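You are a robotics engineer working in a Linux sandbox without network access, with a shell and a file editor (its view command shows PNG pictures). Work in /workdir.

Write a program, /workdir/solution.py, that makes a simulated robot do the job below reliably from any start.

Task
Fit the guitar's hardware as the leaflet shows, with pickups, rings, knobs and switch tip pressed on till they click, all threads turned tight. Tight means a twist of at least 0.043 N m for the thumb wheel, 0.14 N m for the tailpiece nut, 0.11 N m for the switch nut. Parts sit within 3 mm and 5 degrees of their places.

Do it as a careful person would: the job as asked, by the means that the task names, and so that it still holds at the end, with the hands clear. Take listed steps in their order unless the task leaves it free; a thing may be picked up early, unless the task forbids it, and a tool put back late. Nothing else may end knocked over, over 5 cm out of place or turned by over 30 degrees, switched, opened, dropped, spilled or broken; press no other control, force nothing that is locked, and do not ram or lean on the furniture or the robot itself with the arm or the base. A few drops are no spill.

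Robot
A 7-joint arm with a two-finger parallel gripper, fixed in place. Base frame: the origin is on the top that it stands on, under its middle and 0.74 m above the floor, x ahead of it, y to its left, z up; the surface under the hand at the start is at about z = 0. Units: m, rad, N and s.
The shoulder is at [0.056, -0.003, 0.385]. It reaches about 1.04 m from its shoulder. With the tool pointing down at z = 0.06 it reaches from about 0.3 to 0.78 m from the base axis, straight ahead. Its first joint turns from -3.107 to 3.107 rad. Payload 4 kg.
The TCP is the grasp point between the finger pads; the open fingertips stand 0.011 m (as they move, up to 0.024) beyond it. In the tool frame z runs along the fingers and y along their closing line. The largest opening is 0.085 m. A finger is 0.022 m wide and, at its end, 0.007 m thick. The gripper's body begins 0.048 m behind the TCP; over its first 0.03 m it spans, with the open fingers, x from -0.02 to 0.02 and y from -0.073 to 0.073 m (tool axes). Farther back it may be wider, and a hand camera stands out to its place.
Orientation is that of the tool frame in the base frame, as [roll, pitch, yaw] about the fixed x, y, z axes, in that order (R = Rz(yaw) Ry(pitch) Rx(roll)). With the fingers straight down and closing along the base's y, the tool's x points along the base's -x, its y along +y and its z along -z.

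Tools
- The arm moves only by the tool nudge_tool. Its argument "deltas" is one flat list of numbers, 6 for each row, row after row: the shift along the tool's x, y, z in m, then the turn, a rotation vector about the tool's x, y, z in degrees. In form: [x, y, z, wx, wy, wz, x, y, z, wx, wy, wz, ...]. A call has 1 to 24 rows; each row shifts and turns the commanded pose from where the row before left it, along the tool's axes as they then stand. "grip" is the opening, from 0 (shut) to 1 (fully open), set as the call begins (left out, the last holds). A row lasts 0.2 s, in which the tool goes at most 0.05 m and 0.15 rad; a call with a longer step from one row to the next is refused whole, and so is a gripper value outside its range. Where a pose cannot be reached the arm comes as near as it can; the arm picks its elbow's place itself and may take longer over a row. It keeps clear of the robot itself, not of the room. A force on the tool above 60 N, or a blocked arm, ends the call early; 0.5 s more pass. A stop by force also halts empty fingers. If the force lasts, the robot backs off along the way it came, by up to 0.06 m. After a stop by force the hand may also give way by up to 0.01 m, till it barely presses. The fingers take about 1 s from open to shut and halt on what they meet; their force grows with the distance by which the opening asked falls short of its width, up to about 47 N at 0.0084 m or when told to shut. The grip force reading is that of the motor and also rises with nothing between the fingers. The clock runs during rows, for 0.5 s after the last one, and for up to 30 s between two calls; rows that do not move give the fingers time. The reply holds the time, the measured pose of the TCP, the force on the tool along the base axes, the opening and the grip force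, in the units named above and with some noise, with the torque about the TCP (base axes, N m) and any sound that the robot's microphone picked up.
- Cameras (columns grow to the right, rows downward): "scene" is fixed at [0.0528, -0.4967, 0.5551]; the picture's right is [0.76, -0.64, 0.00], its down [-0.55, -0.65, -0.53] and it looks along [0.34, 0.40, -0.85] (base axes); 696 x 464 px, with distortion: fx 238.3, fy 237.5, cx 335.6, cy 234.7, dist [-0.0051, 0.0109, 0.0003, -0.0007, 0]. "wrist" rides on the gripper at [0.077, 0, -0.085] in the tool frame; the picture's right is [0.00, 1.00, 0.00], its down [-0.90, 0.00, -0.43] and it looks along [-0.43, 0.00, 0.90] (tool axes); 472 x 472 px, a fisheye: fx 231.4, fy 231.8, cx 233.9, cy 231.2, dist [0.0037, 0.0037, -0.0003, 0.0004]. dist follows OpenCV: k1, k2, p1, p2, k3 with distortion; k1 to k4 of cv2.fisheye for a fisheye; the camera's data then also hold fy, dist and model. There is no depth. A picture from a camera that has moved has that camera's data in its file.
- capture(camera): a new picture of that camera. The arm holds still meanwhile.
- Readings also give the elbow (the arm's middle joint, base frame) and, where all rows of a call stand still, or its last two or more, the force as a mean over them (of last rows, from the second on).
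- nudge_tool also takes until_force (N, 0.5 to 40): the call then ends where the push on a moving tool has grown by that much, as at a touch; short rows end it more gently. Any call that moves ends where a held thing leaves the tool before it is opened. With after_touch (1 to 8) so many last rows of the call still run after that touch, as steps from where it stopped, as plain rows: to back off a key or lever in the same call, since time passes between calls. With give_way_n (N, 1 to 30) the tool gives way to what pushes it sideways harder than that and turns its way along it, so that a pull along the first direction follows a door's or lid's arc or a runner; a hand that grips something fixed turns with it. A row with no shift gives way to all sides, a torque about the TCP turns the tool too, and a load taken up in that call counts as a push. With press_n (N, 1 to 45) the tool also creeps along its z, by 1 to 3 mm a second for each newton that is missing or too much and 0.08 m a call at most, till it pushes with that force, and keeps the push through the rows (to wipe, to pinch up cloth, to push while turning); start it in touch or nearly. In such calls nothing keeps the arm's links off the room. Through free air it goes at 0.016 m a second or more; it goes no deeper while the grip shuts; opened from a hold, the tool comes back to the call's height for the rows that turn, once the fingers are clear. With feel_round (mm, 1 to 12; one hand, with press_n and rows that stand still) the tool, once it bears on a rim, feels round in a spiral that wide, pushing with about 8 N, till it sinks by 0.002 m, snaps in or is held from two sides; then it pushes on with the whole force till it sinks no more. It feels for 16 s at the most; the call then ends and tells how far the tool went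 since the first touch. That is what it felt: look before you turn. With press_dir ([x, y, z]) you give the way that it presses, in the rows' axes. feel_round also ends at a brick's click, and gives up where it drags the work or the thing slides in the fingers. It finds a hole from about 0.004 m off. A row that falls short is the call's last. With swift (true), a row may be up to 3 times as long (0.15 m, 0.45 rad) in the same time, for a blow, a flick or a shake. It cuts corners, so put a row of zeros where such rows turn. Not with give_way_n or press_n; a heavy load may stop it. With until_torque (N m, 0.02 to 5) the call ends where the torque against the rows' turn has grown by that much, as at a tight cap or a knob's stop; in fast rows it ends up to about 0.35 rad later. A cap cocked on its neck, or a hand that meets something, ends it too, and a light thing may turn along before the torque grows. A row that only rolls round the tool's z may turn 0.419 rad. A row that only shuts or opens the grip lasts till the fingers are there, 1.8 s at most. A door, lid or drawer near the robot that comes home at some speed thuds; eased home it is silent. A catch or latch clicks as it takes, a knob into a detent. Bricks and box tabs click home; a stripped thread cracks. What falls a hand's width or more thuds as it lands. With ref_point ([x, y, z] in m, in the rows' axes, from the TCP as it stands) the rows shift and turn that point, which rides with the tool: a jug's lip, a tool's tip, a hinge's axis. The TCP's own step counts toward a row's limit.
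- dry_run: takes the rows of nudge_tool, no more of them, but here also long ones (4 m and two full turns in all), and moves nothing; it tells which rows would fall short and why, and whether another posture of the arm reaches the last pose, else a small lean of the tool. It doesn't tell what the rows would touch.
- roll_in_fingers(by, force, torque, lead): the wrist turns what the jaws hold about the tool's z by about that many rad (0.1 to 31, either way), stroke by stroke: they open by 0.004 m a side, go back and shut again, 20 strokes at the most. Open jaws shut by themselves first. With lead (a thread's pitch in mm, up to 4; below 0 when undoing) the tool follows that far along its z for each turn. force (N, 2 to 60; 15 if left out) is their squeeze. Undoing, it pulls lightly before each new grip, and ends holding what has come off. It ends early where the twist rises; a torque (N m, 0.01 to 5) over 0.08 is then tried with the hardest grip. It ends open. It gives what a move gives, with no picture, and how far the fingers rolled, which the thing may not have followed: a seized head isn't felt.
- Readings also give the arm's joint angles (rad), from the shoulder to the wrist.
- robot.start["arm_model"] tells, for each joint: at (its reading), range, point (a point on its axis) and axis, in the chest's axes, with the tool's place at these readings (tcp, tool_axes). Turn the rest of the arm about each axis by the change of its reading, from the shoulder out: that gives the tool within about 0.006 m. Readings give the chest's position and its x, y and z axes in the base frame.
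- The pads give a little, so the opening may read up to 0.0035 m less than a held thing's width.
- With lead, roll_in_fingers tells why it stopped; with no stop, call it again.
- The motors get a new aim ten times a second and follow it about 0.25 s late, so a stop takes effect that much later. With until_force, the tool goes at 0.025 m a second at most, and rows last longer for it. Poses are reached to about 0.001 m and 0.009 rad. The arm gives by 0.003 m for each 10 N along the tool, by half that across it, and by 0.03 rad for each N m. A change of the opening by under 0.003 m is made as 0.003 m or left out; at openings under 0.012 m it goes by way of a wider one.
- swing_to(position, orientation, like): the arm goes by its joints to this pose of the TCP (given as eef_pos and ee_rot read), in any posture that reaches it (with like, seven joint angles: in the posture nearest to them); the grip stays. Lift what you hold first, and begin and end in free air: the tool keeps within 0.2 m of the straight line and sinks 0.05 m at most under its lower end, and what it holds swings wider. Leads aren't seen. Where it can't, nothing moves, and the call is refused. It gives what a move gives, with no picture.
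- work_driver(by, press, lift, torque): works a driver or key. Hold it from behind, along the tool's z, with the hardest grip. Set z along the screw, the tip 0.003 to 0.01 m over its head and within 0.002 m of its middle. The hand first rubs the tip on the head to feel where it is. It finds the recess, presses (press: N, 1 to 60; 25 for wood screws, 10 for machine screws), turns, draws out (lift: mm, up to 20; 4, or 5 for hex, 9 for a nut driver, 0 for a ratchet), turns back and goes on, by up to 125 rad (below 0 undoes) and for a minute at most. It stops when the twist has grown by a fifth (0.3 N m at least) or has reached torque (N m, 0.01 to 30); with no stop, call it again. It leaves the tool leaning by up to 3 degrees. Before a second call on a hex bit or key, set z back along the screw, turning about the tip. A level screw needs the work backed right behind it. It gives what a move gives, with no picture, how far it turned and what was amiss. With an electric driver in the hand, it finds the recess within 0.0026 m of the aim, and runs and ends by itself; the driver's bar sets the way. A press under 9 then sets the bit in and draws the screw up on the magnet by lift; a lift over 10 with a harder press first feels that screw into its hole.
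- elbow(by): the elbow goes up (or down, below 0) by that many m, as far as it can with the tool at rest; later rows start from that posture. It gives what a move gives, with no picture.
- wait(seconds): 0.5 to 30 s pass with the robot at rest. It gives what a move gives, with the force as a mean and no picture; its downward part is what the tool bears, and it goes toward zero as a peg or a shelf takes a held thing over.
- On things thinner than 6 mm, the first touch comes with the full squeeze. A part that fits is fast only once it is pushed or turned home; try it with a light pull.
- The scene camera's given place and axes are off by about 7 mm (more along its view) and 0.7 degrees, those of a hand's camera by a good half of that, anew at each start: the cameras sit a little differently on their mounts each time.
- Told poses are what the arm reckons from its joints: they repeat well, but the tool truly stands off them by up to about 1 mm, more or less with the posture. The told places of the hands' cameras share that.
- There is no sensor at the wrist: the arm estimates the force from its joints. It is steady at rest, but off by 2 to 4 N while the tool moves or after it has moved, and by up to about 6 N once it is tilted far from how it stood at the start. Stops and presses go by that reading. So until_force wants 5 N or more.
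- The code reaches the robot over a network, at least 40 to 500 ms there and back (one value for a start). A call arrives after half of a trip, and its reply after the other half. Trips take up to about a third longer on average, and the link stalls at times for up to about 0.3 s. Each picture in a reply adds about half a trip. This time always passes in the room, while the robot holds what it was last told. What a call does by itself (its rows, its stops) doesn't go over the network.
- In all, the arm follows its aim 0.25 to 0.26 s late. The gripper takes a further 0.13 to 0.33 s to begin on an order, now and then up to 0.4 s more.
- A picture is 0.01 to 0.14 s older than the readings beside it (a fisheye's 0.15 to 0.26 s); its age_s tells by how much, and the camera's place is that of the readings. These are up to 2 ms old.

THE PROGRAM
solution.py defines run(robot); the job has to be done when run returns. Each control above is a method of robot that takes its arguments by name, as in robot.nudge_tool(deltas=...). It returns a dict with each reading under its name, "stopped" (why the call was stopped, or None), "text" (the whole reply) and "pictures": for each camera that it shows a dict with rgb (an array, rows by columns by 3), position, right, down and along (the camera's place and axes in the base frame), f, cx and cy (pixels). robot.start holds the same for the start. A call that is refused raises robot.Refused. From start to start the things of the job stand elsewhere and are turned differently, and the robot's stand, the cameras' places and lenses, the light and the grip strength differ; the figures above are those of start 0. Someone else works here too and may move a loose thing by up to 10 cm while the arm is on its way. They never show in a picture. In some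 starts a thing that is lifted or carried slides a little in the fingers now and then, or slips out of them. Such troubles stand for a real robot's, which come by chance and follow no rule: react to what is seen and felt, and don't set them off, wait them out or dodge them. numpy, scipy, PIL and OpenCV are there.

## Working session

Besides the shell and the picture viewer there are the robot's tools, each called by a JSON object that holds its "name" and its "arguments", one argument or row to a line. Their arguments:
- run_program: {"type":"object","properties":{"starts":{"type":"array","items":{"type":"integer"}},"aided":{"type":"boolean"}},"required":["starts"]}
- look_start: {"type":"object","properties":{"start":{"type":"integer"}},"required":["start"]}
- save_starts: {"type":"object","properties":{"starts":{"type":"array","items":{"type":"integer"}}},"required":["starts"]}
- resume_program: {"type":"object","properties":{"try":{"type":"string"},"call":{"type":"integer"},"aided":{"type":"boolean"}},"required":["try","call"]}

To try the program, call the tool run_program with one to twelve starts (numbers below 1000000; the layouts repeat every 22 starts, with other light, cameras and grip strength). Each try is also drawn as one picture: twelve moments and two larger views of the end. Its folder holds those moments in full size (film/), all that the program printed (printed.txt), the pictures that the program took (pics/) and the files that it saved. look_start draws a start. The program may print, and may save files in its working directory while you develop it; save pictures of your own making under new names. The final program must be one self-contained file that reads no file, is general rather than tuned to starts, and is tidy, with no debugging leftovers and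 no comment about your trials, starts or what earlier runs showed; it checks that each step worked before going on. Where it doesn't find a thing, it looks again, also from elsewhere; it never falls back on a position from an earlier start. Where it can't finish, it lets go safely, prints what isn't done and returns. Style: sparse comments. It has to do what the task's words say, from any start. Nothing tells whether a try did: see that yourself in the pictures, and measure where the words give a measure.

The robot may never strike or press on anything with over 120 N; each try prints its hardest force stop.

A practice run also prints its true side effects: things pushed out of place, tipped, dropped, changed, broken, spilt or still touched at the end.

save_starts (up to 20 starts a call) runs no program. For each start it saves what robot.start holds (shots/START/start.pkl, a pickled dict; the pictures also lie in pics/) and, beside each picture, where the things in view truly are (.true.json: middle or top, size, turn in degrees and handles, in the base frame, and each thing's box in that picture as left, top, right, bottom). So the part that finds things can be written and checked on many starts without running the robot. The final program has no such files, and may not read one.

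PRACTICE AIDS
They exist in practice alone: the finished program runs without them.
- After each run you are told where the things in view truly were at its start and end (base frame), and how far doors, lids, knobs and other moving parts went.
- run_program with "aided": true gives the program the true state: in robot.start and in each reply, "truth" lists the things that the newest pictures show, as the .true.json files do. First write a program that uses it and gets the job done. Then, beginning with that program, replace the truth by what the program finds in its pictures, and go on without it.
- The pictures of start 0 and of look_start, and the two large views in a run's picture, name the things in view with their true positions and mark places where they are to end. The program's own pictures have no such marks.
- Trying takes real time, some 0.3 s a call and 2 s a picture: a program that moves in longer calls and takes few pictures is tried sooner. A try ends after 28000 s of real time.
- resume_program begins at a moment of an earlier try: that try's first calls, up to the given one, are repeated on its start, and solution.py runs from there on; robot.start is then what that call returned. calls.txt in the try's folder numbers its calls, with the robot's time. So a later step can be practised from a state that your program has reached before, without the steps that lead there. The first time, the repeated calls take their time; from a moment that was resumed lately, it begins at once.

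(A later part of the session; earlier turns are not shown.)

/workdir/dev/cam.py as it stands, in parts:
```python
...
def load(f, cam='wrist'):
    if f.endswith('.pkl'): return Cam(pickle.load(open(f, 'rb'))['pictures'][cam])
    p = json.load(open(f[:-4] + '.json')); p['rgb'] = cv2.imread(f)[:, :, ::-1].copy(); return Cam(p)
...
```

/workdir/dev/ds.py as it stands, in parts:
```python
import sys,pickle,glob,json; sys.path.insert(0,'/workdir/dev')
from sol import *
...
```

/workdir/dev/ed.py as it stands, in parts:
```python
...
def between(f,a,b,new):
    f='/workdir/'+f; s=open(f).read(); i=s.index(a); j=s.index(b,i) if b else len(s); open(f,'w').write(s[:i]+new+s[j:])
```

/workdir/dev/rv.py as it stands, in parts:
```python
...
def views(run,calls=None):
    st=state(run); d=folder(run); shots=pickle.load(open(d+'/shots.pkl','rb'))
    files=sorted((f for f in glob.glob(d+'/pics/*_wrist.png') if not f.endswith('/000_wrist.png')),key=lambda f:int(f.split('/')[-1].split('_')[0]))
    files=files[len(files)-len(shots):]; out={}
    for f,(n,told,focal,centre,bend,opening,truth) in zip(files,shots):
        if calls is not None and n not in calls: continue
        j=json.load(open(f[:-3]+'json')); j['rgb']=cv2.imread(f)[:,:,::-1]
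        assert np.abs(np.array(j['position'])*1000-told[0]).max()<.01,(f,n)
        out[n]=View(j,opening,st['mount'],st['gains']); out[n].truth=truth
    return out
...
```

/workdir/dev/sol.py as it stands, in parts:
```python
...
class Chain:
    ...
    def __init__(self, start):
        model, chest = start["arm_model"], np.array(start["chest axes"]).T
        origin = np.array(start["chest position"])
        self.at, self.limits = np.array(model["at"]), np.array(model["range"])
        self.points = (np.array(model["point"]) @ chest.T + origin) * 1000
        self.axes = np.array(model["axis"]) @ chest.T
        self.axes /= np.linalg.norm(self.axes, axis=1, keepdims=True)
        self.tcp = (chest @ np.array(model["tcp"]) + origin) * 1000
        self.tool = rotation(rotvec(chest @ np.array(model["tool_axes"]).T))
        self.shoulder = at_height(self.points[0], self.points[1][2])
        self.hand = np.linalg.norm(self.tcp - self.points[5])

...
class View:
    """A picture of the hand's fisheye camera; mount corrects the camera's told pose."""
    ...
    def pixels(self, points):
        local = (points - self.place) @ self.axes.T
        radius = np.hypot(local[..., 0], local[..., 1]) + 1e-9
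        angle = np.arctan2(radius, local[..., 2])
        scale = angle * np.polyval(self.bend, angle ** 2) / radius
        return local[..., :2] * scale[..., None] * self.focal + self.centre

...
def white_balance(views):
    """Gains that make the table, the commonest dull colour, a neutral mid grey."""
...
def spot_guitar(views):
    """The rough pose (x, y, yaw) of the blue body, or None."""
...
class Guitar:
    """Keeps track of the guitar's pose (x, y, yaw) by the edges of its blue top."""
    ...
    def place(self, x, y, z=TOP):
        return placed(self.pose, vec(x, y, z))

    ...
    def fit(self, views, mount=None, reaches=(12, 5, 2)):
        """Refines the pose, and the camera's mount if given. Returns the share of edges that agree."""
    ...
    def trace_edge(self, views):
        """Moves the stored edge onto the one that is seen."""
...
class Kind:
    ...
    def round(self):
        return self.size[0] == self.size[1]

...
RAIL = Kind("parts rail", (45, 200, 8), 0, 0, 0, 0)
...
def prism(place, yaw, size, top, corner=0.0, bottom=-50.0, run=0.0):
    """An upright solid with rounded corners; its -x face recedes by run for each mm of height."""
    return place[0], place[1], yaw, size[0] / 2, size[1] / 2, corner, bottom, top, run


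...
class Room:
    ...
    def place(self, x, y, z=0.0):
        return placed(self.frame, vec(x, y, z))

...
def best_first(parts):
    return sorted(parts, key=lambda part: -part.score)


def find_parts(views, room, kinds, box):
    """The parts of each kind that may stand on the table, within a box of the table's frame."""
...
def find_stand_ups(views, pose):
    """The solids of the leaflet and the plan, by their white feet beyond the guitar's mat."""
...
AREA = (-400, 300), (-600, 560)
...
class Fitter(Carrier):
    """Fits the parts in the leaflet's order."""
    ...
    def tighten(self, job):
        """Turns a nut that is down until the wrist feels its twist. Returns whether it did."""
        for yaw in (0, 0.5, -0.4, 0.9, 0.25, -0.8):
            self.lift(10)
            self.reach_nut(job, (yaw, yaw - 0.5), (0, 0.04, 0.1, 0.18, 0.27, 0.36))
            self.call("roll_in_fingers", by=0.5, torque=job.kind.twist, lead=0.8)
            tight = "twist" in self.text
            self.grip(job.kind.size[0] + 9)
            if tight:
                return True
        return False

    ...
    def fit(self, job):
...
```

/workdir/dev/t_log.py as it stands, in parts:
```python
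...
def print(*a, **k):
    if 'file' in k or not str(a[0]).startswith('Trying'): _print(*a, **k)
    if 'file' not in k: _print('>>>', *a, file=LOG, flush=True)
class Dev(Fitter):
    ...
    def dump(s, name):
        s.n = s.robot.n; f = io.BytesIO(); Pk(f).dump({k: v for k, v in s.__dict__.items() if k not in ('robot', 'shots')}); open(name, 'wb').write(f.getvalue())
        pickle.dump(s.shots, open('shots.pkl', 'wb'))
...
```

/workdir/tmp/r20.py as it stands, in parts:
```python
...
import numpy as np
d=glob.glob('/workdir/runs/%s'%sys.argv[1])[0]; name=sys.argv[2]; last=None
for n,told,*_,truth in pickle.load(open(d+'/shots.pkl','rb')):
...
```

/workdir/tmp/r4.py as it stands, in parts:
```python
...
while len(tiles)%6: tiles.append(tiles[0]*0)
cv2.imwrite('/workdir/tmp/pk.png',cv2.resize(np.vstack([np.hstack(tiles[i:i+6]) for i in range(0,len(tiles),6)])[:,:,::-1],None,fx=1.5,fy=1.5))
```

{"name": "run_program", "arguments": {
  "starts": [88,90,92,94,96,98,100,102,104,108],
  "aided": false
}}

```text
start 88: the program ran to its end; ended at 3754 s after 1812 calls; force stops 0; side effects: none; picture: runs/047_start88/film.png
truly, at the start (base frame, m): guitar bridge middle [0.505, -0.092, 0.006], turned 169.0 degrees; guitar tailpiece middle [0.483, -0.374, 0.006], turned -3.0 degrees; switch plate middle [0.168, -0.285, 0.018], turned 90.0 degrees; guitar pickup middle [0.111, 0.411, 0.013], turned -80.0 degrees; pickup ring middle [0.403, -0.22, 0.004], turned -2.0 degrees; guitar pickup middle [0.251, 0.387, 0.013], turned 37.0 degrees; pickup ring middle [0.32, -0.236, 0.004], turned -20.0 degrees; thumb wheel middle [0.168, -0.185, 0.019], turned -90.0 degrees; tailpiece nut middle [0.022, -0.25, 0.007], turned 146.0 degrees; thumb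 wheel middle [0.168, -0.235, 0.019], turned -90.0 degrees; tailpiece nut middle [-0.016, -0.347, 0.007], turned 6.0 degrees; volume knob middle [0.233, -0.185, 0.008], turned -90.0 degrees; volume knob middle [0.071, -0.484, 0.008], turned -124.0 degrees; tone knob middle [0.5, -0.203, 0.008], turned -100.0 degrees; tone knob middle [0.254, -0.345, 0.008], turned -55.0 degrees; switch nut middle [0.164, -0.35, 0.016], turned -92.0 degrees
truly, at the end (base frame, m): guitar bridge middle [0.298, 0.122, 0.059], turned -90.0 degrees; guitar tailpiece middle [0.298, 0.174, 0.049], turned 90.0 degrees; switch plate middle [0.378, -0.076, 0.045], turned 149.0 degrees; guitar pickup middle [0.299, 0.068, 0.042], turned -90.0 degrees; pickup ring middle [0.299, 0.068, 0.047], turned 90.0 degrees; guitar pickup middle [0.299, -0.028, 0.042], turned -90.0 degrees; pickup ring middle [0.299, -0.028, 0.047], turned 90.0 degrees; thumb wheel middle [0.336, 0.122, 0.05], turned 37.0 degrees; tailpiece nut middle [0.34, 0.174, 0.061], turned -93.0 degrees; tailpiece nut middle [0.258, 0.174, 0.061], turned 140.0 degrees; volume knob middle [0.211, 0.054, 0.053], turned -76.0 degrees; volume knob middle [0.191, 0.111, 0.053], turned -20.0 degrees; tone knob middle [0.185, 0.169, 0.053], turned 19.0 degrees; tone knob middle [0.207, 0.224, 0.053], turned 169.0 degrees; switch nut middle [0.379, -0.076, 0.051], turned 19.0 degrees; switch tip middle [0.379, -0.076, 0.071], turned -100.0 degrees
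All the hardware is fitted.

start 90: the program ran to its end; ended at 3959 s after 1881 calls; force stops 0; side effects: none; picture: runs/047_start90/film.png
truly, at the start (base frame, m): guitar bridge middle [0.496, -0.175, 0.006], turned -21.0 degrees; guitar tailpiece middle [0.488, -0.431, 0.006], turned 172.0 degrees; switch plate middle [0.168, -0.335, 0.018], turned 90.0 degrees; guitar pickup middle [0.075, 0.407, 0.013], turned -34.0 degrees; pickup ring middle [0.403, -0.27, 0.004], turned -2.0 degrees; guitar pickup middle [0.458, 0.356, 0.013], turned -156.0 degrees; pickup ring middle [0.318, -0.29, 0.004], turned 9.0 degrees; thumb wheel middle [0.168, -0.235, 0.019], turned -90.0 degrees; tailpiece nut middle [0.047, -0.465, 0.007], turned 57.0 degrees; thumb wheel middle [0.157, -0.27, 0.011], turned -84.0 degrees; tailpiece nut middle [-0.043, -0.418, 0.007], turned -20.0 degrees; volume knob middle [0.233, -0.235, 0.008], turned -90.0 degrees; volume knob middle [0.245, -0.333, 0.008], turned -123.0 degrees; tone knob middle [0.016, -0.291, 0.008], turned -21.0 degrees; tone knob middle [0.253, -0.398, 0.008], turned -84.0 degrees; switch nut middle [0.168, -0.385, 0.02], turned -90.0 degrees
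truly, at the end (base frame, m): guitar bridge middle [0.302, 0.072, 0.059], turned -91.0 degrees; guitar tailpiece middle [0.303, 0.124, 0.049], turned -91.0 degrees; switch plate middle [0.38, -0.127, 0.045], turned 149.0 degrees; guitar pickup middle [0.302, 0.018, 0.042], turned -90.0 degrees; pickup ring middle [0.301, -0.078, 0.047], turned 90.0 degrees; guitar pickup middle [0.301, -0.078, 0.042], turned -90.0 degrees; pickup ring middle [0.302, 0.018, 0.047], turned 90.0 degrees; tailpiece nut middle [0.344, 0.124, 0.061], turned 165.0 degrees; tailpiece nut middle [0.262, 0.125, 0.061], turned 78.0 degrees; volume knob middle [0.214, 0.005, 0.053], turned 59.0 degrees; volume knob middle [0.195, 0.061, 0.053], turned 75.0 degrees; tone knob middle [0.212, 0.175, 0.053], turned 128.0 degrees; tone knob middle [0.189, 0.119, 0.053], turned 151.0 degrees; switch nut middle [0.381, -0.127, 0.051], turned -41.0 degrees; switch tip middle [0.381, -0.127, 0.071], turned -90.0 degrees; electric guitar middle [0.297, -0.227, 0.037], turned -91.0 degrees
Trying again: the tailpiece nut left the fingers
Trying again: the silver pickup left the fingers
Trying again: the pickup ring left the fingers
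All the hardware is fitted.

start 92: the program ran to its end; ended at 3957 s after 1752 calls; force stops 0; side effects: none; picture: runs/047_start92/film.png
truly, at the start (base frame, m): guitar bridge middle [0.494, -0.168, 0.006], turned 2.0 degrees; guitar tailpiece middle [0.499, -0.386, 0.006], turned 14.0 degrees; switch plate middle [0.168, -0.285, 0.018], turned 90.0 degrees; guitar pickup middle [0.289, 0.41, 0.013], turned 94.0 degrees; pickup ring middle [0.403, -0.22, 0.004], turned -2.0 degrees; guitar pickup middle [0.063, 0.319, 0.013], turned -46.0 degrees; pickup ring middle [0.422, -0.357, 0.004], turned 12.0 degrees; thumb wheel middle [0.168, -0.185, 0.019], turned -90.0 degrees; tailpiece nut middle [0.043, -0.363, 0.007], turned -81.0 degrees; thumb wheel middle [0.156, -0.233, 0.015], turned -90.0 degrees; tailpiece nut middle [0.231, -0.348, 0.007], turned -124.0 degrees; volume knob middle [0.233, -0.185, 0.008], turned -90.0 degrees; volume knob middle [0.064, -0.406, 0.008], turned -157.0 degrees; tone knob middle [0.243, -0.292, 0.008], turned -82.0 degrees; tone knob middle [0.499, -0.283, 0.008], turned 163.0 degrees; switch nut middle [0.168, -0.335, 0.02], turned -90.0 degrees
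truly, at the end (base frame, m): guitar bridge middle [0.303, 0.121, 0.059], turned 90.0 degrees; guitar tailpiece middle [0.304, 0.173, 0.049], turned -90.0 degrees; switch plate middle [0.383, -0.077, 0.045], turned 149.0 degrees; guitar pickup middle [0.304, 0.067, 0.042], turned 90.0 degrees; pickup ring middle [0.303, -0.029, 0.047], turned 89.0 degrees; guitar pickup middle [0.303, -0.029, 0.042], turned -90.0 degrees; pickup ring middle [0.304, 0.067, 0.047], turned 90.0 degrees; tailpiece nut middle [0.263, 0.173, 0.061], turned 41.0 degrees; tailpiece nut middle [0.345, 0.173, 0.061], turned -91.0 degrees; volume knob middle [0.216, 0.053, 0.053], turned -75.0 degrees; volume knob middle [0.196, 0.109, 0.053], turned -23.0 degrees; tone knob middle [0.19, 0.167, 0.053], turned 114.0 degrees; tone knob middle [0.212, 0.223, 0.053], turned -77.0 degrees; switch nut middle [0.383, -0.078, 0.051], turned -41.0 degrees; switch tip middle [0.383, -0.078, 0.071], turned 59.0 degrees; electric guitar middle [0.301, -0.179, 0.037], turned -90.0 degrees
Trying again: the tailpiece is not on its place
All the hardware is fitted.

start 94: the program ran to its end; ended at 5466 s after 2308 calls; force stops 0; side effects: none; picture: runs/047_start94/film.png
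truly, at the start (base frame, m): guitar bridge middle [0.468, -0.18, 0.006], turned 1.0 degrees; guitar tailpiece middle [0.492, -0.425, 0.006], turned 6.0 degrees; switch plate middle [0.168, -0.235, 0.018], turned 90.0 degrees; guitar pickup middle [0.171, 0.446, 0.013], turned 46.0 degrees; pickup ring middle [0.403, -0.17, 0.004], turned -2.0 degrees; guitar pickup middle [0.282, 0.525, 0.013], turned 113.0 degrees; pickup ring middle [0.291, -0.231, 0.004], turned -8.0 degrees; thumb wheel middle [0.154, -0.144, 0.011], turned -90.0 degrees; tailpiece nut middle [0.121, -0.248, 0.007], turned 62.0 degrees; thumb wheel middle [0.168, -0.185, 0.019], turned -90.0 degrees; tailpiece nut middle [-0.049, -0.213, 0.007], turned 43.0 degrees; volume knob middle [0.509, -0.154, 0.008], turned -175.0 degrees; volume knob middle [0.228, -0.248, 0.008], turned -118.0 degrees; tone knob middle [0.498, -0.016, 0.008], turned 28.0 degrees; switch nut middle [0.168, -0.285, 0.02], turned -90.0 degrees; switch tip middle [0.003, -0.284, 0.006], turned -17.0 degrees
truly, at the end (base frame, m): guitar bridge middle [0.293, 0.174, 0.059], turned 90.0 degrees; guitar tailpiece middle [0.294, 0.227, 0.049], turned 90.0 degrees; switch plate middle [0.373, -0.023, 0.045], turned 150.0 degrees; guitar pickup middle [0.294, 0.12, 0.043], turned -90.0 degrees; pickup ring middle [0.293, 0.025, 0.047], turned 90.0 degrees; guitar pickup middle [0.293, 0.025, 0.042], turned 89.0 degrees; pickup ring middle [0.293, 0.121, 0.047], turned 90.0 degrees; tailpiece nut middle [0.334, 0.227, 0.061], turned 101.0 degrees; tailpiece nut middle [0.252, 0.227, 0.061], turned -164.0 degrees; volume knob middle [0.205, 0.107, 0.053], turned -70.0 degrees; volume knob middle [0.185, 0.163, 0.053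], turned -73.0 degrees; tone knob middle [0.202, 0.277, 0.053], turned 1.0 degrees; tone knob middle [0.179, 0.221, 0.053], turned 58.0 degrees; switch nut middle [0.373, -0.023, 0.051], turned -23.0 degrees; switch tip middle [0.373, -0.023, 0.071], turned 60.0 degrees; electric guitar middle [0.291, -0.125, 0.037], turned -90.0 degrees
All the hardware is fitted.

start 96: the program ran to its end; ended at 3332 s after 1745 calls; force stops 0; side effects: none; picture: runs/047_start96/film.png
truly, at the start (base frame, m): guitar bridge middle [0.468, -0.38, 0.006], turned 1.0 degrees; guitar tailpiece middle [0.509, -0.322, 0.006], turned 175.0 degrees; switch plate middle [0.168, -0.435, 0.018], turned 90.0 degrees; guitar pickup middle [0.178, 0.333, 0.013], turned 27.0 degrees; pickup ring middle [0.403, -0.37, 0.004], turned -2.0 degrees; guitar pickup middle [0.363, 0.309, 0.013], turned 11.0 degrees; pickup ring middle [-0.001, -0.525, 0.004], turned -81.0 degrees; thumb wheel middle [0.168, -0.335, 0.019], turned -90.0 degrees; tailpiece nut middle [0.095, -0.448, 0.007], turned -25.0 degrees; thumb wheel middle [0.181, -0.37, 0.011], turned -90.0 degrees; tailpiece nut middle [0.002, -0.467, 0.007], turned -25.0 degrees; volume knob middle [0.233, -0.335, 0.008], turned -90.0 degrees; tone knob middle [0.226, -0.427, 0.008], turned -92.0 degrees; switch nut middle [0.168, -0.485, 0.02], turned -90.0 degrees; switch tip middle [0.493, -0.459, 0.006], turned -125.0 degrees; electric guitar middle [0.301, -0.328, 0.037], turned -90.0 degrees
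truly, at the end (base frame, m): guitar bridge middle [0.301, -0.028, 0.059], turned 89.0 degrees; guitar tailpiece middle [0.302, 0.026, 0.049], turned -91.0 degrees; switch plate middle [0.379, -0.225, 0.045], turned 133.0 degrees; guitar pickup middle [0.301, -0.081, 0.042], turned -90.0 degrees; pickup ring middle [0.3, -0.177, 0.047], turned 90.0 degrees; guitar pickup middle [0.3, -0.177, 0.042], turned -90.0 degrees; pickup ring middle [0.301, -0.081, 0.047], turned 90.0 degrees; tailpiece nut middle [0.343, 0.025, 0.061], turned 60.0 degrees; tailpiece nut middle [0.261, 0.026, 0.061], turned 56.0 degrees; volume knob middle [0.213, -0.094, 0.053], turned -121.0 degrees; volume knob middle [0.194, -0.038, 0.053], turned 42.0 degrees; tone knob middle [0.188, 0.02, 0.053], turned 57.0 degrees; tone knob middle [0.211, 0.076, 0.053], turned -7.0 degrees; switch nut middle [0.38, -0.226, 0.051], turned -55.0 degrees; switch tip middle [0.38, -0.226, 0.071], turned -31.0 degrees; electric guitar middle [0.297, -0.326, 0.037], turned -91.0 degrees
Trying again: swing_to was refused: it found no way there; nothing moved
All the hardware is fitted.

start 98: the program ran to its end; ended at 6945 s after 3285 calls; force stops 0; side effects: none; picture: runs/047_start98/film.png
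truly, at the start (base frame, m): guitar bridge middle [0.485, -0.421, 0.006], turned 11.0 degrees; guitar tailpiece middle [0.505, -0.27, 0.006], turned -16.0 degrees; switch plate middle [0.168, -0.335, 0.018], turned 90.0 degrees; guitar pickup middle [0.273, 0.411, 0.013], turned 133.0 degrees; pickup ring middle [0.403, -0.27, 0.004], turned -2.0 degrees; guitar pickup middle [0.401, 0.329, 0.013], turned 102.0 degrees; pickup ring middle [0.357, -0.412, 0.004], turned 7.0 degrees; thumb wheel middle [0.155, -0.249, 0.011], turned -94.0 degrees; tailpiece nut middle [0.083, -0.258, 0.007], turned 12.0 degrees; thumb wheel middle [0.168, -0.285, 0.019], turned -90.0 degrees; tailpiece nut middle [0.038, -0.456, 0.007], turned -17.0 degrees; volume knob middle [0.498, -0.147, 0.008], turned -134.0 degrees; volume knob middle [0.296, -0.398, 0.008], turned -65.0 degrees; tone knob middle [0.267, -0.349, 0.008], turned -60.0 degrees; tone knob middle [0.11, -0.433, 0.008], turned -94.0 degrees; switch nut middle [0.168, -0.385, 0.02], turned -90.0 degrees
truly, at the end (base frame, m): guitar bridge middle [0.485, -0.421, 0.006], turned 11.0 degrees; guitar tailpiece middle [0.344, 0.104, 0.049], turned 89.0 degrees; switch plate middle [0.168, -0.335, 0.018], turned 90.0 degrees; guitar pickup middle [0.273, 0.411, 0.013], turned 133.0 degrees; pickup ring middle [0.403, -0.27, 0.004], turned -2.0 degrees; guitar pickup middle [0.401, 0.329, 0.013], turned 102.0 degrees; pickup ring middle [0.357, -0.412, 0.004], turned 7.0 degrees; thumb wheel middle [0.38, 0.052, 0.05], turned 56.0 degrees; tailpiece nut middle [0.385, 0.104, 0.062], turned 109.0 degrees; thumb wheel middle [0.306, 0.053, 0.05], turned 1.0 degrees; tailpiece nut middle [0.044, -0.458, 0.01], turned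 91.0 degrees; volume knob middle [0.534, -0.141, 0.008], turned -132.0 degrees; volume knob middle [0.296, -0.398, 0.008], turned -65.0 degrees; tone knob middle [0.267, -0.349, 0.008], turned -60.0 degrees; tone knob middle [0.11, -0.433, 0.008], turned -94.0 degrees; switch nut middle [0.168, -0.385, 0.02], turned -90.0 degrees
Trying again: the tailpiece nut left the fingers
Trying again: the tailpiece nut left the fingers
Trying again: the tailpiece nut is not on its place
Trying again: the fingers missed the tailpiece nut
Stopped: no tailpiece nut could be taken
Not done: tailpiece nut, bridge, silver pickup, black pickup, pickup ring, pickup ring, switch plate, switch nut, switch tip, gold knob, gold knob, black knob, black knob

start 100: the program ran to its end; ended at 4010 s after 1968 calls; force stops 0; side effects: none; picture: runs/047_start100/film.png
truly, at the start (base frame, m): guitar bridge middle [0.486, -0.218, 0.006], turned 3.0 degrees; guitar tailpiece middle [0.48, -0.359, 0.006], turned 1.0 degrees; switch plate middle [0.168, -0.285, 0.018], turned 90.0 degrees; guitar pickup middle [0.187, 0.359, 0.013], turned 55.0 degrees; pickup ring middle [0.403, -0.22, 0.004], turned -2.0 degrees; guitar pickup middle [0.094, 0.31, 0.013], turned -87.0 degrees; pickup ring middle [0.289, -0.33, 0.004], turned -16.0 degrees; thumb wheel middle [0.168, -0.185, 0.019], turned -90.0 degrees; tailpiece nut middle [-0.003, -0.304, 0.007], turned 45.0 degrees; thumb wheel middle [0.168, -0.235, 0.019], turned -90.0 degrees; tailpiece nut middle [0.047, -0.385, 0.007], turned -153.0 degrees; volume knob middle [0.233, -0.185, 0.008], turned -90.0 degrees; volume knob middle [0.001, -0.405, 0.008], turned -49.0 degrees; tone knob middle [0.318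, -0.234, 0.008], turned -103.0 degrees; tone knob middle [-0.008, -0.22, 0.008], turned -158.0 degrees; switch nut middle [0.168, -0.335, 0.02], turned -90.0 degrees
truly, at the end (base frame, m): guitar bridge middle [0.301, 0.121, 0.059], turned 90.0 degrees; guitar tailpiece middle [0.302, 0.174, 0.049], turned 90.0 degrees; switch plate middle [0.38, -0.076, 0.045], turned 149.0 degrees; guitar pickup middle [0.302, 0.068, 0.042], turned -90.0 degrees; pickup ring middle [0.301, -0.028, 0.047], turned 90.0 degrees; guitar pickup middle [0.301, -0.028, 0.042], turned -90.0 degrees; pickup ring middle [0.302, 0.068, 0.047], turned 89.0 degrees; tailpiece nut middle [0.343, 0.174, 0.061], turned 170.0 degrees; tailpiece nut middle [0.261, 0.174, 0.061], turned -27.0 degrees; volume knob middle [0.214, 0.054, 0.053], turned -76.0 degrees; volume knob middle [0.194, 0.111, 0.053], turned 101.0 degrees; tone knob middle [0.211, 0.225, 0.053], turned 0.0 degrees; tone knob middle [0.188, 0.169, 0.053], turned 7.0 degrees; switch nut middle [0.381, -0.076, 0.051], turned -40.0 degrees; switch tip middle [0.381, -0.076, 0.071], turned -101.0 degrees; electric guitar middle [0.299, -0.177, 0.037], turned -90.0 degrees
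All the hardware is fitted.

start 102: the program ran to its end; ended at 3887 s after 1750 calls; force stops 0; side effects: none; picture: runs/047_start102/film.png
truly, at the start (base frame, m): guitar bridge middle [0.491, -0.153, 0.006], turned -18.0 degrees; guitar tailpiece middle [0.468, -0.41, 0.006], turned -1.0 degrees; switch plate middle [0.168, -0.335, 0.018], turned 90.0 degrees; guitar pickup middle [0.097, 0.317, 0.013], turned 134.0 degrees; pickup ring middle [0.403, -0.27, 0.004], turned -2.0 degrees; guitar pickup middle [0.286, 0.416, 0.013], turned 19.0 degrees; pickup ring middle [0.321, -0.316, 0.004], turned 19.0 degrees; thumb wheel middle [0.168, -0.235, 0.019], turned -90.0 degrees; tailpiece nut middle [0.118, -0.47, 0.007], turned -81.0 degrees; thumb wheel middle [0.168, -0.285, 0.019], turned -90.0 degrees; volume knob middle [0.481, -0.319, 0.008], turned -8.0 degrees; volume knob middle [0.117, -0.301, 0.008], turned -154.0 degrees; tone knob middle [0.127, -0.237, 0.008], turned -89.0 degrees; tone knob middle [0.508, -0.482, 0.008], turned 165.0 degrees; switch nut middle [0.168, -0.385, 0.02], turned -90.0 degrees; switch tip middle [0.078, -0.441, 0.006], turned 76.0 degrees
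truly, at the end (base frame, m): guitar bridge middle [0.301, 0.072, 0.059], turned -90.0 degrees; guitar tailpiece middle [0.302, 0.124, 0.049], turned 90.0 degrees; switch plate middle [0.38, -0.127, 0.045], turned 149.0 degrees; guitar pickup middle [0.301, 0.018, 0.042], turned 89.0 degrees; pickup ring middle [0.3, -0.078, 0.047], turned 89.0 degrees; guitar pickup middle [0.3, -0.078, 0.042], turned -90.0 degrees; pickup ring middle [0.301, 0.018, 0.047], turned 90.0 degrees; tailpiece nut middle [0.343, 0.124, 0.062], turned 35.0 degrees; tailpiece nut middle [0.261, 0.124, 0.061], turned 30.0 degrees; volume knob middle [0.193, 0.061, 0.053], turned 81.0 degrees; volume knob middle [0.213, 0.005, 0.053], turned -124.0 degrees; tone knob middle [0.188, 0.119, 0.053], turned -45.0 degrees; switch nut middle [0.38, -0.127, 0.051], turned -99.0 degrees; switch tip middle [0.38, -0.127, 0.071], turned -91.0 degrees; electric guitar middle [0.297, -0.227, 0.037], turned -91.0 degrees
All the hardware is fitted.

start 104: the program ran to its end; ended at 3970 s after 2026 calls; force stops 0; side effects: none; picture: runs/047_start104/film.png
truly, at the start (base frame, m): guitar bridge middle [0.49, -0.204, 0.006], turned -162.0 degrees; guitar tailpiece middle [0.485, -0.386, 0.006], turned 2.0 degrees; switch plate middle [0.168, -0.285, 0.018], turned 90.0 degrees; guitar pickup middle [0.379, 0.45, 0.013], turned 90.0 degrees; pickup ring middle [0.403, -0.22, 0.004], turned -2.0 degrees; guitar pickup middle [0.294, 0.37, 0.013], turned 48.0 degrees; pickup ring middle [0.322, -0.278, 0.004], turned -10.0 degrees; thumb wheel middle [0.168, -0.185, 0.019], turned -90.0 degrees; tailpiece nut middle [0.028, -0.426, 0.007], turned -54.0 degrees;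 thumb wheel middle [0.168, -0.235, 0.019], turned -90.0 degrees; volume knob middle [0.483, -0.094, 0.008], turned 127.0 degrees; volume knob middle [0.252, -0.265, 0.008], turned -98.0 degrees; tone knob middle [-0.004, -0.376, 0.008], turned 74.0 degrees; tone knob middle [0.105, -0.229, 0.008], turned -170.0 degrees; switch nut middle [0.168, -0.335, 0.02], turned -90.0 degrees; switch tip middle [0.108, -0.413, 0.006], turned -118.0 degrees
truly, at the end (base frame, m): guitar bridge middle [0.297, 0.123, 0.059], turned -91.0 degrees; guitar tailpiece middle [0.298, 0.176, 0.049], turned 89.0 degrees; switch plate middle [0.374, -0.076, 0.045], turned 148.0 degrees; guitar pickup middle [0.296, 0.07, 0.042], turned 89.0 degrees; pickup ring middle [0.294, -0.026, 0.047], turned 89.0 degrees; guitar pickup middle [0.294, -0.026, 0.042], turned -91.0 degrees; pickup ring middle [0.296, 0.07, 0.047], turned 89.0 degrees; tailpiece nut middle [0.339, 0.175, 0.061], turned 75.0 degrees; tailpiece nut middle [0.257, 0.176, 0.061], turned 37.0 degrees; volume knob middle [0.208, 0.057, 0.053], turned -159.0 degrees; volume knob middle [0.189, 0.114, 0.053], turned -10.0 degrees; tone knob middle [0.207, 0.227, 0.053], turned -122.0 degrees; tone knob middle [0.184, 0.172, 0.053], turned -36.0 degrees; switch nut middle [0.374, -0.076, 0.051], turned -55.0 degrees; switch tip middle [0.374, -0.076, 0.071], turned -102.0 degrees; electric guitar middle [0.29, -0.175, 0.037], turned -91.0 degrees
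Trying again: the fingers missed the tailpiece nut
All the hardware is fitted.

start 108: the program ran to its end; ended at 4160 s after 1993 calls; force stops 0; side effects: none; picture: runs/047_start108/film.png
truly, at the start (base frame, m): guitar bridge middle [0.63, 0.061, 0.006], turned 61.0 degrees; guitar tailpiece middle [0.715, -0.021, 0.006], turned 49.0 degrees; switch plate middle [0.497, -0.26, 0.018], turned 135.0 degrees; guitar pickup middle [0.05, 0.258, 0.013], turned 86.0 degrees; pickup ring middle [0.617, -0.047, 0.004], turned 43.0 degrees; guitar pickup middle [0.185, 0.334, 0.013], turned 49.0 degrees; pickup ring middle [0.741, -0.159, 0.004], turned 51.0 degrees; thumb wheel middle [0.439, -0.196, 0.015], turned -42.0 degrees; tailpiece nut middle [0.523, -0.474, 0.007], turned 163.0 degrees; thumb wheel middle [0.462, -0.224, 0.019], turned -45.0 degrees; tailpiece nut middle [0.42, -0.318, 0.007], turned -102.0 degrees; volume knob middle [0.472, -0.143, 0.008], turned -45.0 degrees; volume knob middle [0.328, -0.355, 0.008], turned 15.0 degrees; tone knob middle [0.608, -0.155, 0.008], turned -50.0 degrees; tone knob middle [0.858, -0.146, 0.008], turned 48.0 degrees; switch nut middle [0.532, -0.294, 0.02], turned -48.0 degrees
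truly, at the end (base frame, m): guitar bridge middle [0.297, 0.114, 0.059], turned 134.0 degrees; guitar tailpiece middle [0.262, 0.152, 0.049], turned 133.0 degrees; switch plate middle [0.491, 0.027, 0.045], turned 161.0 degrees; guitar pickup middle [0.335, 0.075, 0.042], turned 134.0 degrees; pickup ring middle [0.401, 0.006, 0.047], turned 133.0 degrees; guitar pickup middle [0.401, 0.006, 0.042], turned -47.0 degrees; pickup ring middle [0.335, 0.075, 0.047], turned -47.0 degrees; thumb wheel middle [0.324, 0.14, 0.05], turned 14.0 degrees; tailpiece nut middle [0.232, 0.124, 0.061], turned -130.0 degrees; tailpiece nut middle [0.291, 0.18, 0.061], turned -31.0 degrees; volume knob middle [0.28, 0.004, 0.053], turned -92.0 degrees; volume knob middle [0.227, 0.031, 0.053], turned 88.0 degrees; tone knob middle [0.16, 0.125, 0.053], turned 24.0 degrees; tone knob middle [0.183, 0.069, 0.053], turned -75.0 degrees; switch nut middle [0.492, 0.026, 0.051], turned -28.0 degrees; switch tip middle [0.492, 0.026, 0.071], turned 10.0 degrees
Trying again: the tailpiece nut did not go on
Trying again: the tailpiece nut left the fingers
All the hardware is fitted.
```

```bash
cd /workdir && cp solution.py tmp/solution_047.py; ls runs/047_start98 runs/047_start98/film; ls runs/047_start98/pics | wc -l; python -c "
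from PIL import Image
print(Image.open('runs/047_start98/film.png').size)"
```

```text
runs/047_start98:
calls.txt
film
film.png
pics
printed.txt
solution.py

runs/047_start98/film:
00_0s.png
01_105s.png
02_323s.png
03_632s.png
04_1091s.png
05_1666s.png
06_2544s.png
07_3297s.png
08_4063s.png
09_4746s.png
10_5835s.png
11_6945s.png
1358
(1280, 1000)
```

View /workdir/runs/047_start98/film.png

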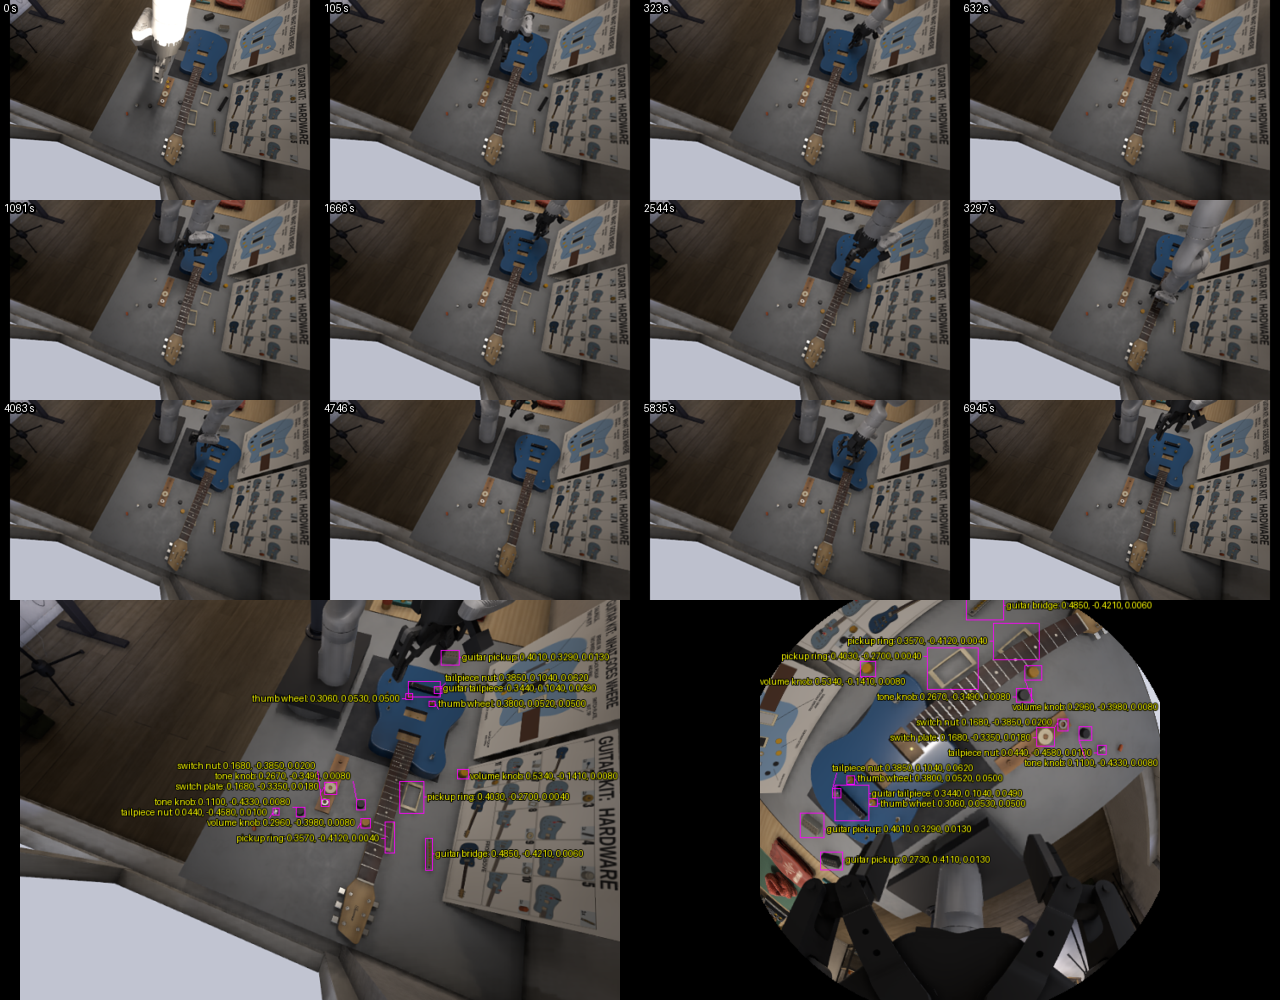

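```bash
cd /workdir && cat > dev/plain.py <<'EOF'
"""views and a calibrated room from a run without logs"""
import sys,glob,json,pickle; sys.path.insert(0,'/workdir/dev')
from ds import *
import sol
np.set_printoptions(suppress=True,precision=1,linewidth=200)
class Run:
    def __init__(s,run):
        s.d=glob.glob('/workdir/runs/%s'%run)[0]
        s.calls=[(int(a[0]),float(a[1]),a[3]) for a in map(str.split,open(s.d+'/calls.txt')) if a and a[0].isdigit()]
        s.caps=[(n,t) for n,t,k in s.calls if k=='capture']
        fs=sorted((f for f in glob.glob(s.d+'/pics/*_wrist.png') if not f.endswith('/000_wrist.png')),key=lambda f:int(f.split('/')[-1].split('_')[0]))
        assert len(fs)==len(s.caps),(len(fs),len(s.caps))
        s.files=dict(zip([n for n,_ in s.caps],fs)); s.time=dict(s.caps); s.mount=np.zeros(6); s.gains=np.ones(3); s.ns=list(s.files)
    def cam(s,n):
        j=json.load(open(s.files[n][:-3]+'json')); return np.array(j['position'])*1000,np.array(j['along'])
    def view(s,n):
        f=s.files[n]; j=json.load(open(f[:-3]+'json')); j['rgb']=cv2.imread(f)[:,:,::-1]; return View(j,85,s.mount,s.gains)
    def calibrate(s):
        V=[s.view(n) for n in s.ns[:3]]; s.gains=white_balance(V); V=[s.view(n) for n in s.ns[:3]]
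        pose=spot_guitar(V); g=Guitar(pose); k=3
        while abs(s.cam(s.ns[k])[0][2]-310)>3: k+=1
        close=[s.view(n) for n in s.ns[3:k]]; g.fit(close,s.mount,(16,8,4,2)); V=[s.view(n) for n in s.ns[:3]]; g.trace_edge(close+V)
        class R:
            class Refused(Exception): pass
        r=R(); r.start=pickle.load(open('/workdir/shots/%d/start.pkl'%(int(s.d.split('start')[-1])%22),'rb'))
        f=s.f=Fitter(r); room=s.room=f.room; room.guitar=g; room.frame=g.pose
        room.walls=[prism(room.place(0,AREA[1][0]-530),pose[2],(3000,1000),2000)]
        m=k
        while min(abs(s.cam(s.ns[m])[0][2]-z) for z in (310,170))<3: m+=1
        s.survey=s.ns[k:m]; S=[s.view(n) for n in s.survey]; room.stand_ups=find_stand_ups(S,room.frame)
        room.rail=best_first(find_parts(S,room,[RAIL],AREA))[0]
        return s
    def story(s,a=0,b=1e9):
        """groups of captures with the point that they look at"""
        last=0; out=[]
        for n in s.ns:
            if a<=n<=b:
                p,al=s.cam(n); between=[k for m,_,k in s.calls if last<m<n]
                out.append((n,s.time[n],p,len(between),between.count('roll_in_fingers')))
            last=n
        return out
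    def crop(s,ns,point,name,half=45,zoom=3):
        ims=[]
        for n in ns:
            v=s.view(n); x,y=v.pixels(np.array(point,float)).round().astype(int).clip(0,471); im=np.pad(v.rgb,((half,half),(half,half),(0,0)))[y:y+2*half,x:x+2*half]
            im=np.ascontiguousarray(cv2.resize(im,None,fx=zoom,fy=zoom,interpolation=cv2.INTER_CUBIC).clip(0,255).astype(np.uint8)); cv2.putText(im,str(n),(3,16),0,.55,(255,255,0),1); ims.append(im)
        while len(ims)>5 and len(ims)%5: ims.append(0*ims[0])
        cv2.imwrite('/workdir/tmp/'+name,np.vstack([np.hstack(ims[i:i+5]) for i in range(0,len(ims),5)])[:,:,::-1])
EOF
cat > tmp/r28.py <<'EOF'
import sys; sys.path.insert(0,'dev')
from plain import *
r=Run('047_start98'); line=''
for n,t,p,k,rl in r.story(250,1900):
    z=p[2]
    if k>9: print(line); line='[+%d%s] %ds:'%(k,' roll' if rl else '',t)
    line+=' %d(%d,%d,%d)'%(n,*p) if abs(z-310)>3 and abs(z-170)>2 else ' .'
print(line)
EOF
python tmp/r28.py
```

```text
[+89 roll] 575s: 262(348,10,299) 265(348,10,299) 269(116,-304,186) 274(224,-294,186) 279(149,-231,186)
[+22] 648s: 302(347,11,299)
[+88 roll] 889s: 391(348,10,299) 394(348,10,299) . . .
[+33] 975s: 442(348,11,299)
[+10] 996s: 453(348,11,299) 457(348,10,299) 460(348,10,299) 463(348,10,299) 468(26,-262,172) . 480(112,-194,209)
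[+23] 1087s: 504(347,10,299) 508(2,-264,272) 512(153,-291,272) 516(75,-178,272) 520(128,-323,272) 524(-18,-452,172) 529(85,-486,172) .
[+16] 1185s: 551(348,10,299) 554(-40,-450,272) 557(105,-497,272) 560(42,-375,272) 563(74,-526,272)
[+13] 1236s: 577(348,10,300) 582(348,10,299) 585(375,50,327) 588(352,202,327) 591(270,91,327) 594(408,76,327) . . 611(107,-193,210) 618(129,-331,155)
[+28] 1384s: 647(347,11,299)
[+98 roll] 1672s: 746(348,10,299) 749(348,10,299) 753(-9,-457,178) 758(96,-488,178) 763(48,-403,179) 768(-2,-486,178)
[+14] 1732s: 783(348,10,299) 786(-34,-457,272) 789(112,-502,272) 792(47,-381,272) 795(82,-530,272) 799(-10,-456,176) 804(94,-487,177) 809(48,-401,177) 814(-3,-484,177) 818(-33,-455,272) 821(114,-500,272) 824(49,-378,272) 827(84,-528,272) 831(-23,-455,178) 836(80,-490,178) 841(36,-402,178) 846(58,-509,178) 850(-47,-453,273) 853(99,-503,272) 856(77,-391,272) 859(-38,-494,272) 863(-10,-439,175) 868(94,-471,175) 873(48,-385,175) 878(73,-491,175) 882(-32,-438,272) 885(114,-483,272) 888(48,-361,273) 891(84,-511,272) 895(1,-454,175) 900(107,-484,175) 905(59,-398,175) 910(86,-504,175) 914(-21,-454,273) 917(127,-494,272) 920(59,-375,272) 923(98,-524,272) 927(88,-326,173) 932(198,-327,173) 937(157,-257,174) 944(182,-352,173) 948(65,-332,272) 951(219,-333,272) 955(122,-235,272) 959(198,-369,272) 964(226,-231,174) 972(302,-148,174) 978(281,-244,174) 983(244,-123,211) 988(209,-248,275) 991(341,-167,275) 995(241,-113,276) 999(341,-208,275) . . 1010(171,-113,259) . 1023(100,-239,272) 1026(249,-202,272) 1029(172,-121,272) 1033(237,-242,272)
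[+12] 2265s: 1046(376,-60,289) 1049(314,31,289) 1052(350,137,289) 1056(240,-321,175) 1062(340,-278,175) 1067(249,-242,175) 1072(263,-339,175) 1076(222,-335,272) 1079(364,-275,272) 1082(235,-223,272) 1085(255,-360,272)
[+15] 2383s: 1101(329,-73,289) 1104(293,31,289) 1108(356,124,289) 1111(310,-210,464) 1114(387,0,464) 1117(310,209,464) 1120(401,-91,289) 1123(384,19,289) 1126(462,98,289)
[+13] 2450s: 1140(437,-90,289) 1143(399,15,289) 1146(459,108,289)
[+12] 2479s: 1159(425,-91,290) 1162(389,14,289) 1165(452,107,290) 1169(287,-303,178) 1175(341,-209,178) 1182(312,-208,178) 1188(312,-318,178) 1192(271,-320,327) 1195(403,-242,328) 1198(270,-207,328) 1201(308,-340,327) 1205(401,-11,172) 1208(317,-206,305) 1212(272,-91,304) 1216(405,-196,304)
[+13] 2621s: 1230(448,-86,290) 1233(398,14,290) 1236(448,114,289) . . . . . . . . . . . . . . . . . . . 1308(320,-199,316) 1311(416,-78,316) 1314(280,-94,316) 1317(431,-116,315) 1321(402,-85,200) 1326(439,18,200) 1332(360,3,201) 1338(431,-80,201) 1342(400,-107,316) 1345(452,36,315) 1348(341,16,315) 1351(441,-100,316) 1354(376,-188,243) 1357(453,-77,243) 1360(334,-99,242) 1363(468,-111,242) 1366(373,-197,315) 1369(461,-71,316) 1372(325,-95,316) 1375(479,-108,315) . . . . 1398(388,-205,328) 1401(477,-79,328) 1404(341,-104,328) 1407(429,-210,328) . . . 1426(357,21,197) 1430(347,-205,327) 1433(440,-82,328) 1436(303,-101,328) 1439(388,-210,328) 1443(423,-310,143) 1448(591,-252,142) 1454(374,-268,142) 1459(549,-301,141) 1463(443,-269,316) 1466(543,-153,315) 1469(432,-132,315) 1472(484,-277,315) 1475(327,-254,233) 1478(469,-89,233) 1482(275,-105,233) 1485(384,-265,233) 1488(341,-225,328) 1491(442,-108,328) 1494(304,-118,328) 1497(382,-232,328) 1500(490,-244,209) 1503(558,-157,209) 1506(460,-170,210) 1509(520,-248,209) 1512(481,-264,315) 1515(576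,-143,315) 1518(439,-160,315) 1521(523,-270,315) 1525(461,25,184) 1530(381,29,184) 1535(392,-174,200) 1540(448,-163,200) 1544(385,-195,315) 1547(471,-68,316) 1550(335,-94,316) 1553(489,-105,316) 1557(511,-70,175) 1562(570,-15,175) 1567(510,-105,158) 1572(604,-16,159) 1576(511,-93,315) 1579(555,54,316) 1582(433,-12,316) 1585(551,-83,315) 1589(560,23,175) 1594(571,131,175) 1599(507,42,175) 1604(542,134,175)
[+13] 3305s: 1618(429,-91,289) 1621(389,13,289) 1624(449,107,289) . . . . . . . . . . . . . . . . . . . . . . . 1706(564,0,272) 1709(579,152,272) 1712(472,65,272) 1715(602,16,272) 1720(-12,-456,174) 1725(92,-488,174) 1730(46,-401,174) 1735(70,-508,174) 1739(-35,-455,272) 1742(111,-501,273) 1745(47,-379,272) 1748(81,-528,272) 1753(81,-355,177) 1759(176,-384,177) 1764(154,-289,177) 1770(47,-362,161) 1774(60,-360,272) 1777(214,-366,272) 1780(119,-264,272) 1783(191,-401,272) 1787(-7,-444,173) 1792(97,-475,173) 1797(50,-389,173) 1802(76,-495,173) 1806(-30,-443,273) 1809(117,-487,272) 1812(51,-365,272) 1815(87,-515,272) 1819(82,-400,174) 1824(192,-407,174) 1830(127,-333,174) 1836(175,-431,174) 1840(60,-405,272) 1843(214,-415,272) 1846(122,-311,272) 1849(191,-449,272) 1854(86,-266,175) 1861(182,-287,175) 1868(155,-181,213) 1875(208,-310,159) 1879(63,-272,273) 1882(218,-265,272) 1886(115,-173,272) 1890(86,-308,272) 1895(117,-228,172)
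```

```bash
cd /workdir && cat > tmp/r29.py <<'EOF'
import sys; sys.path.insert(0,'dev')
from plain import *
r=Run('047_start98').calibrate(); print(r.room.frame,r.mount,r.gains)
pickle.dump((r.mount,r.gains),open('tmp/c98.pkl','wb'))
r.crop([524,529,554,557,560,753,758,763,768,786,799,804,809,814,818,831,836,841,846,850],(42,-457,8),'a.png',28,4)
print([(n,k) for n,t,k in r.calls if 480<n<585 and k!='capture' and k!='wait'][:0])
EOF
python tmp/r29.py; sed -n '535,552p;769,784p' runs/047_start98/calls.txt | tr '\n' ';'
```

```text
[303.  -78.7  -0. ] [-0.1 -3.7  1.   7.7  4.7  1.6] [1.  1.1 1.1]
[]
535 1155.4 s nudge_tool;536 1157.0 s nudge_tool;537 1161.2 s swing_to;538 1165.1 s nudge_tool;539 1166.3 s nudge_tool;540 1168.1 s nudge_tool;541 1169.3 s nudge_tool;542 1170.5 s nudge_tool;543 1171.9 s nudge_tool;544 1173.7 s nudge_tool;545 1175.1 s nudge_tool;546 1176.3 s nudge_tool;547 1178.0 s nudge_tool;548 1180.2 s nudge_tool;549 1184.7 s swing_to;550 1185.8 s wait;551 1185.9 s capture;552 1190.9 s swing_to;769 1708.0 s nudge_tool;770 1709.6 s nudge_tool;771 1711.6 s swing_to;772 1715.4 s nudge_tool;773 1716.6 s nudge_tool;774 1718.4 s nudge_tool;775 1719.6 s nudge_tool;776 1721.2 s nudge_tool;777 1722.4 s nudge_tool;778 1724.0 s nudge_tool;779 1725.2 s nudge_tool;780 1727.0 s nudge_tool;781 1731.5 s swing_to;782 1732.6 s wait;783 1732.7 s capture;784 1737.7 s swing_to;
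```

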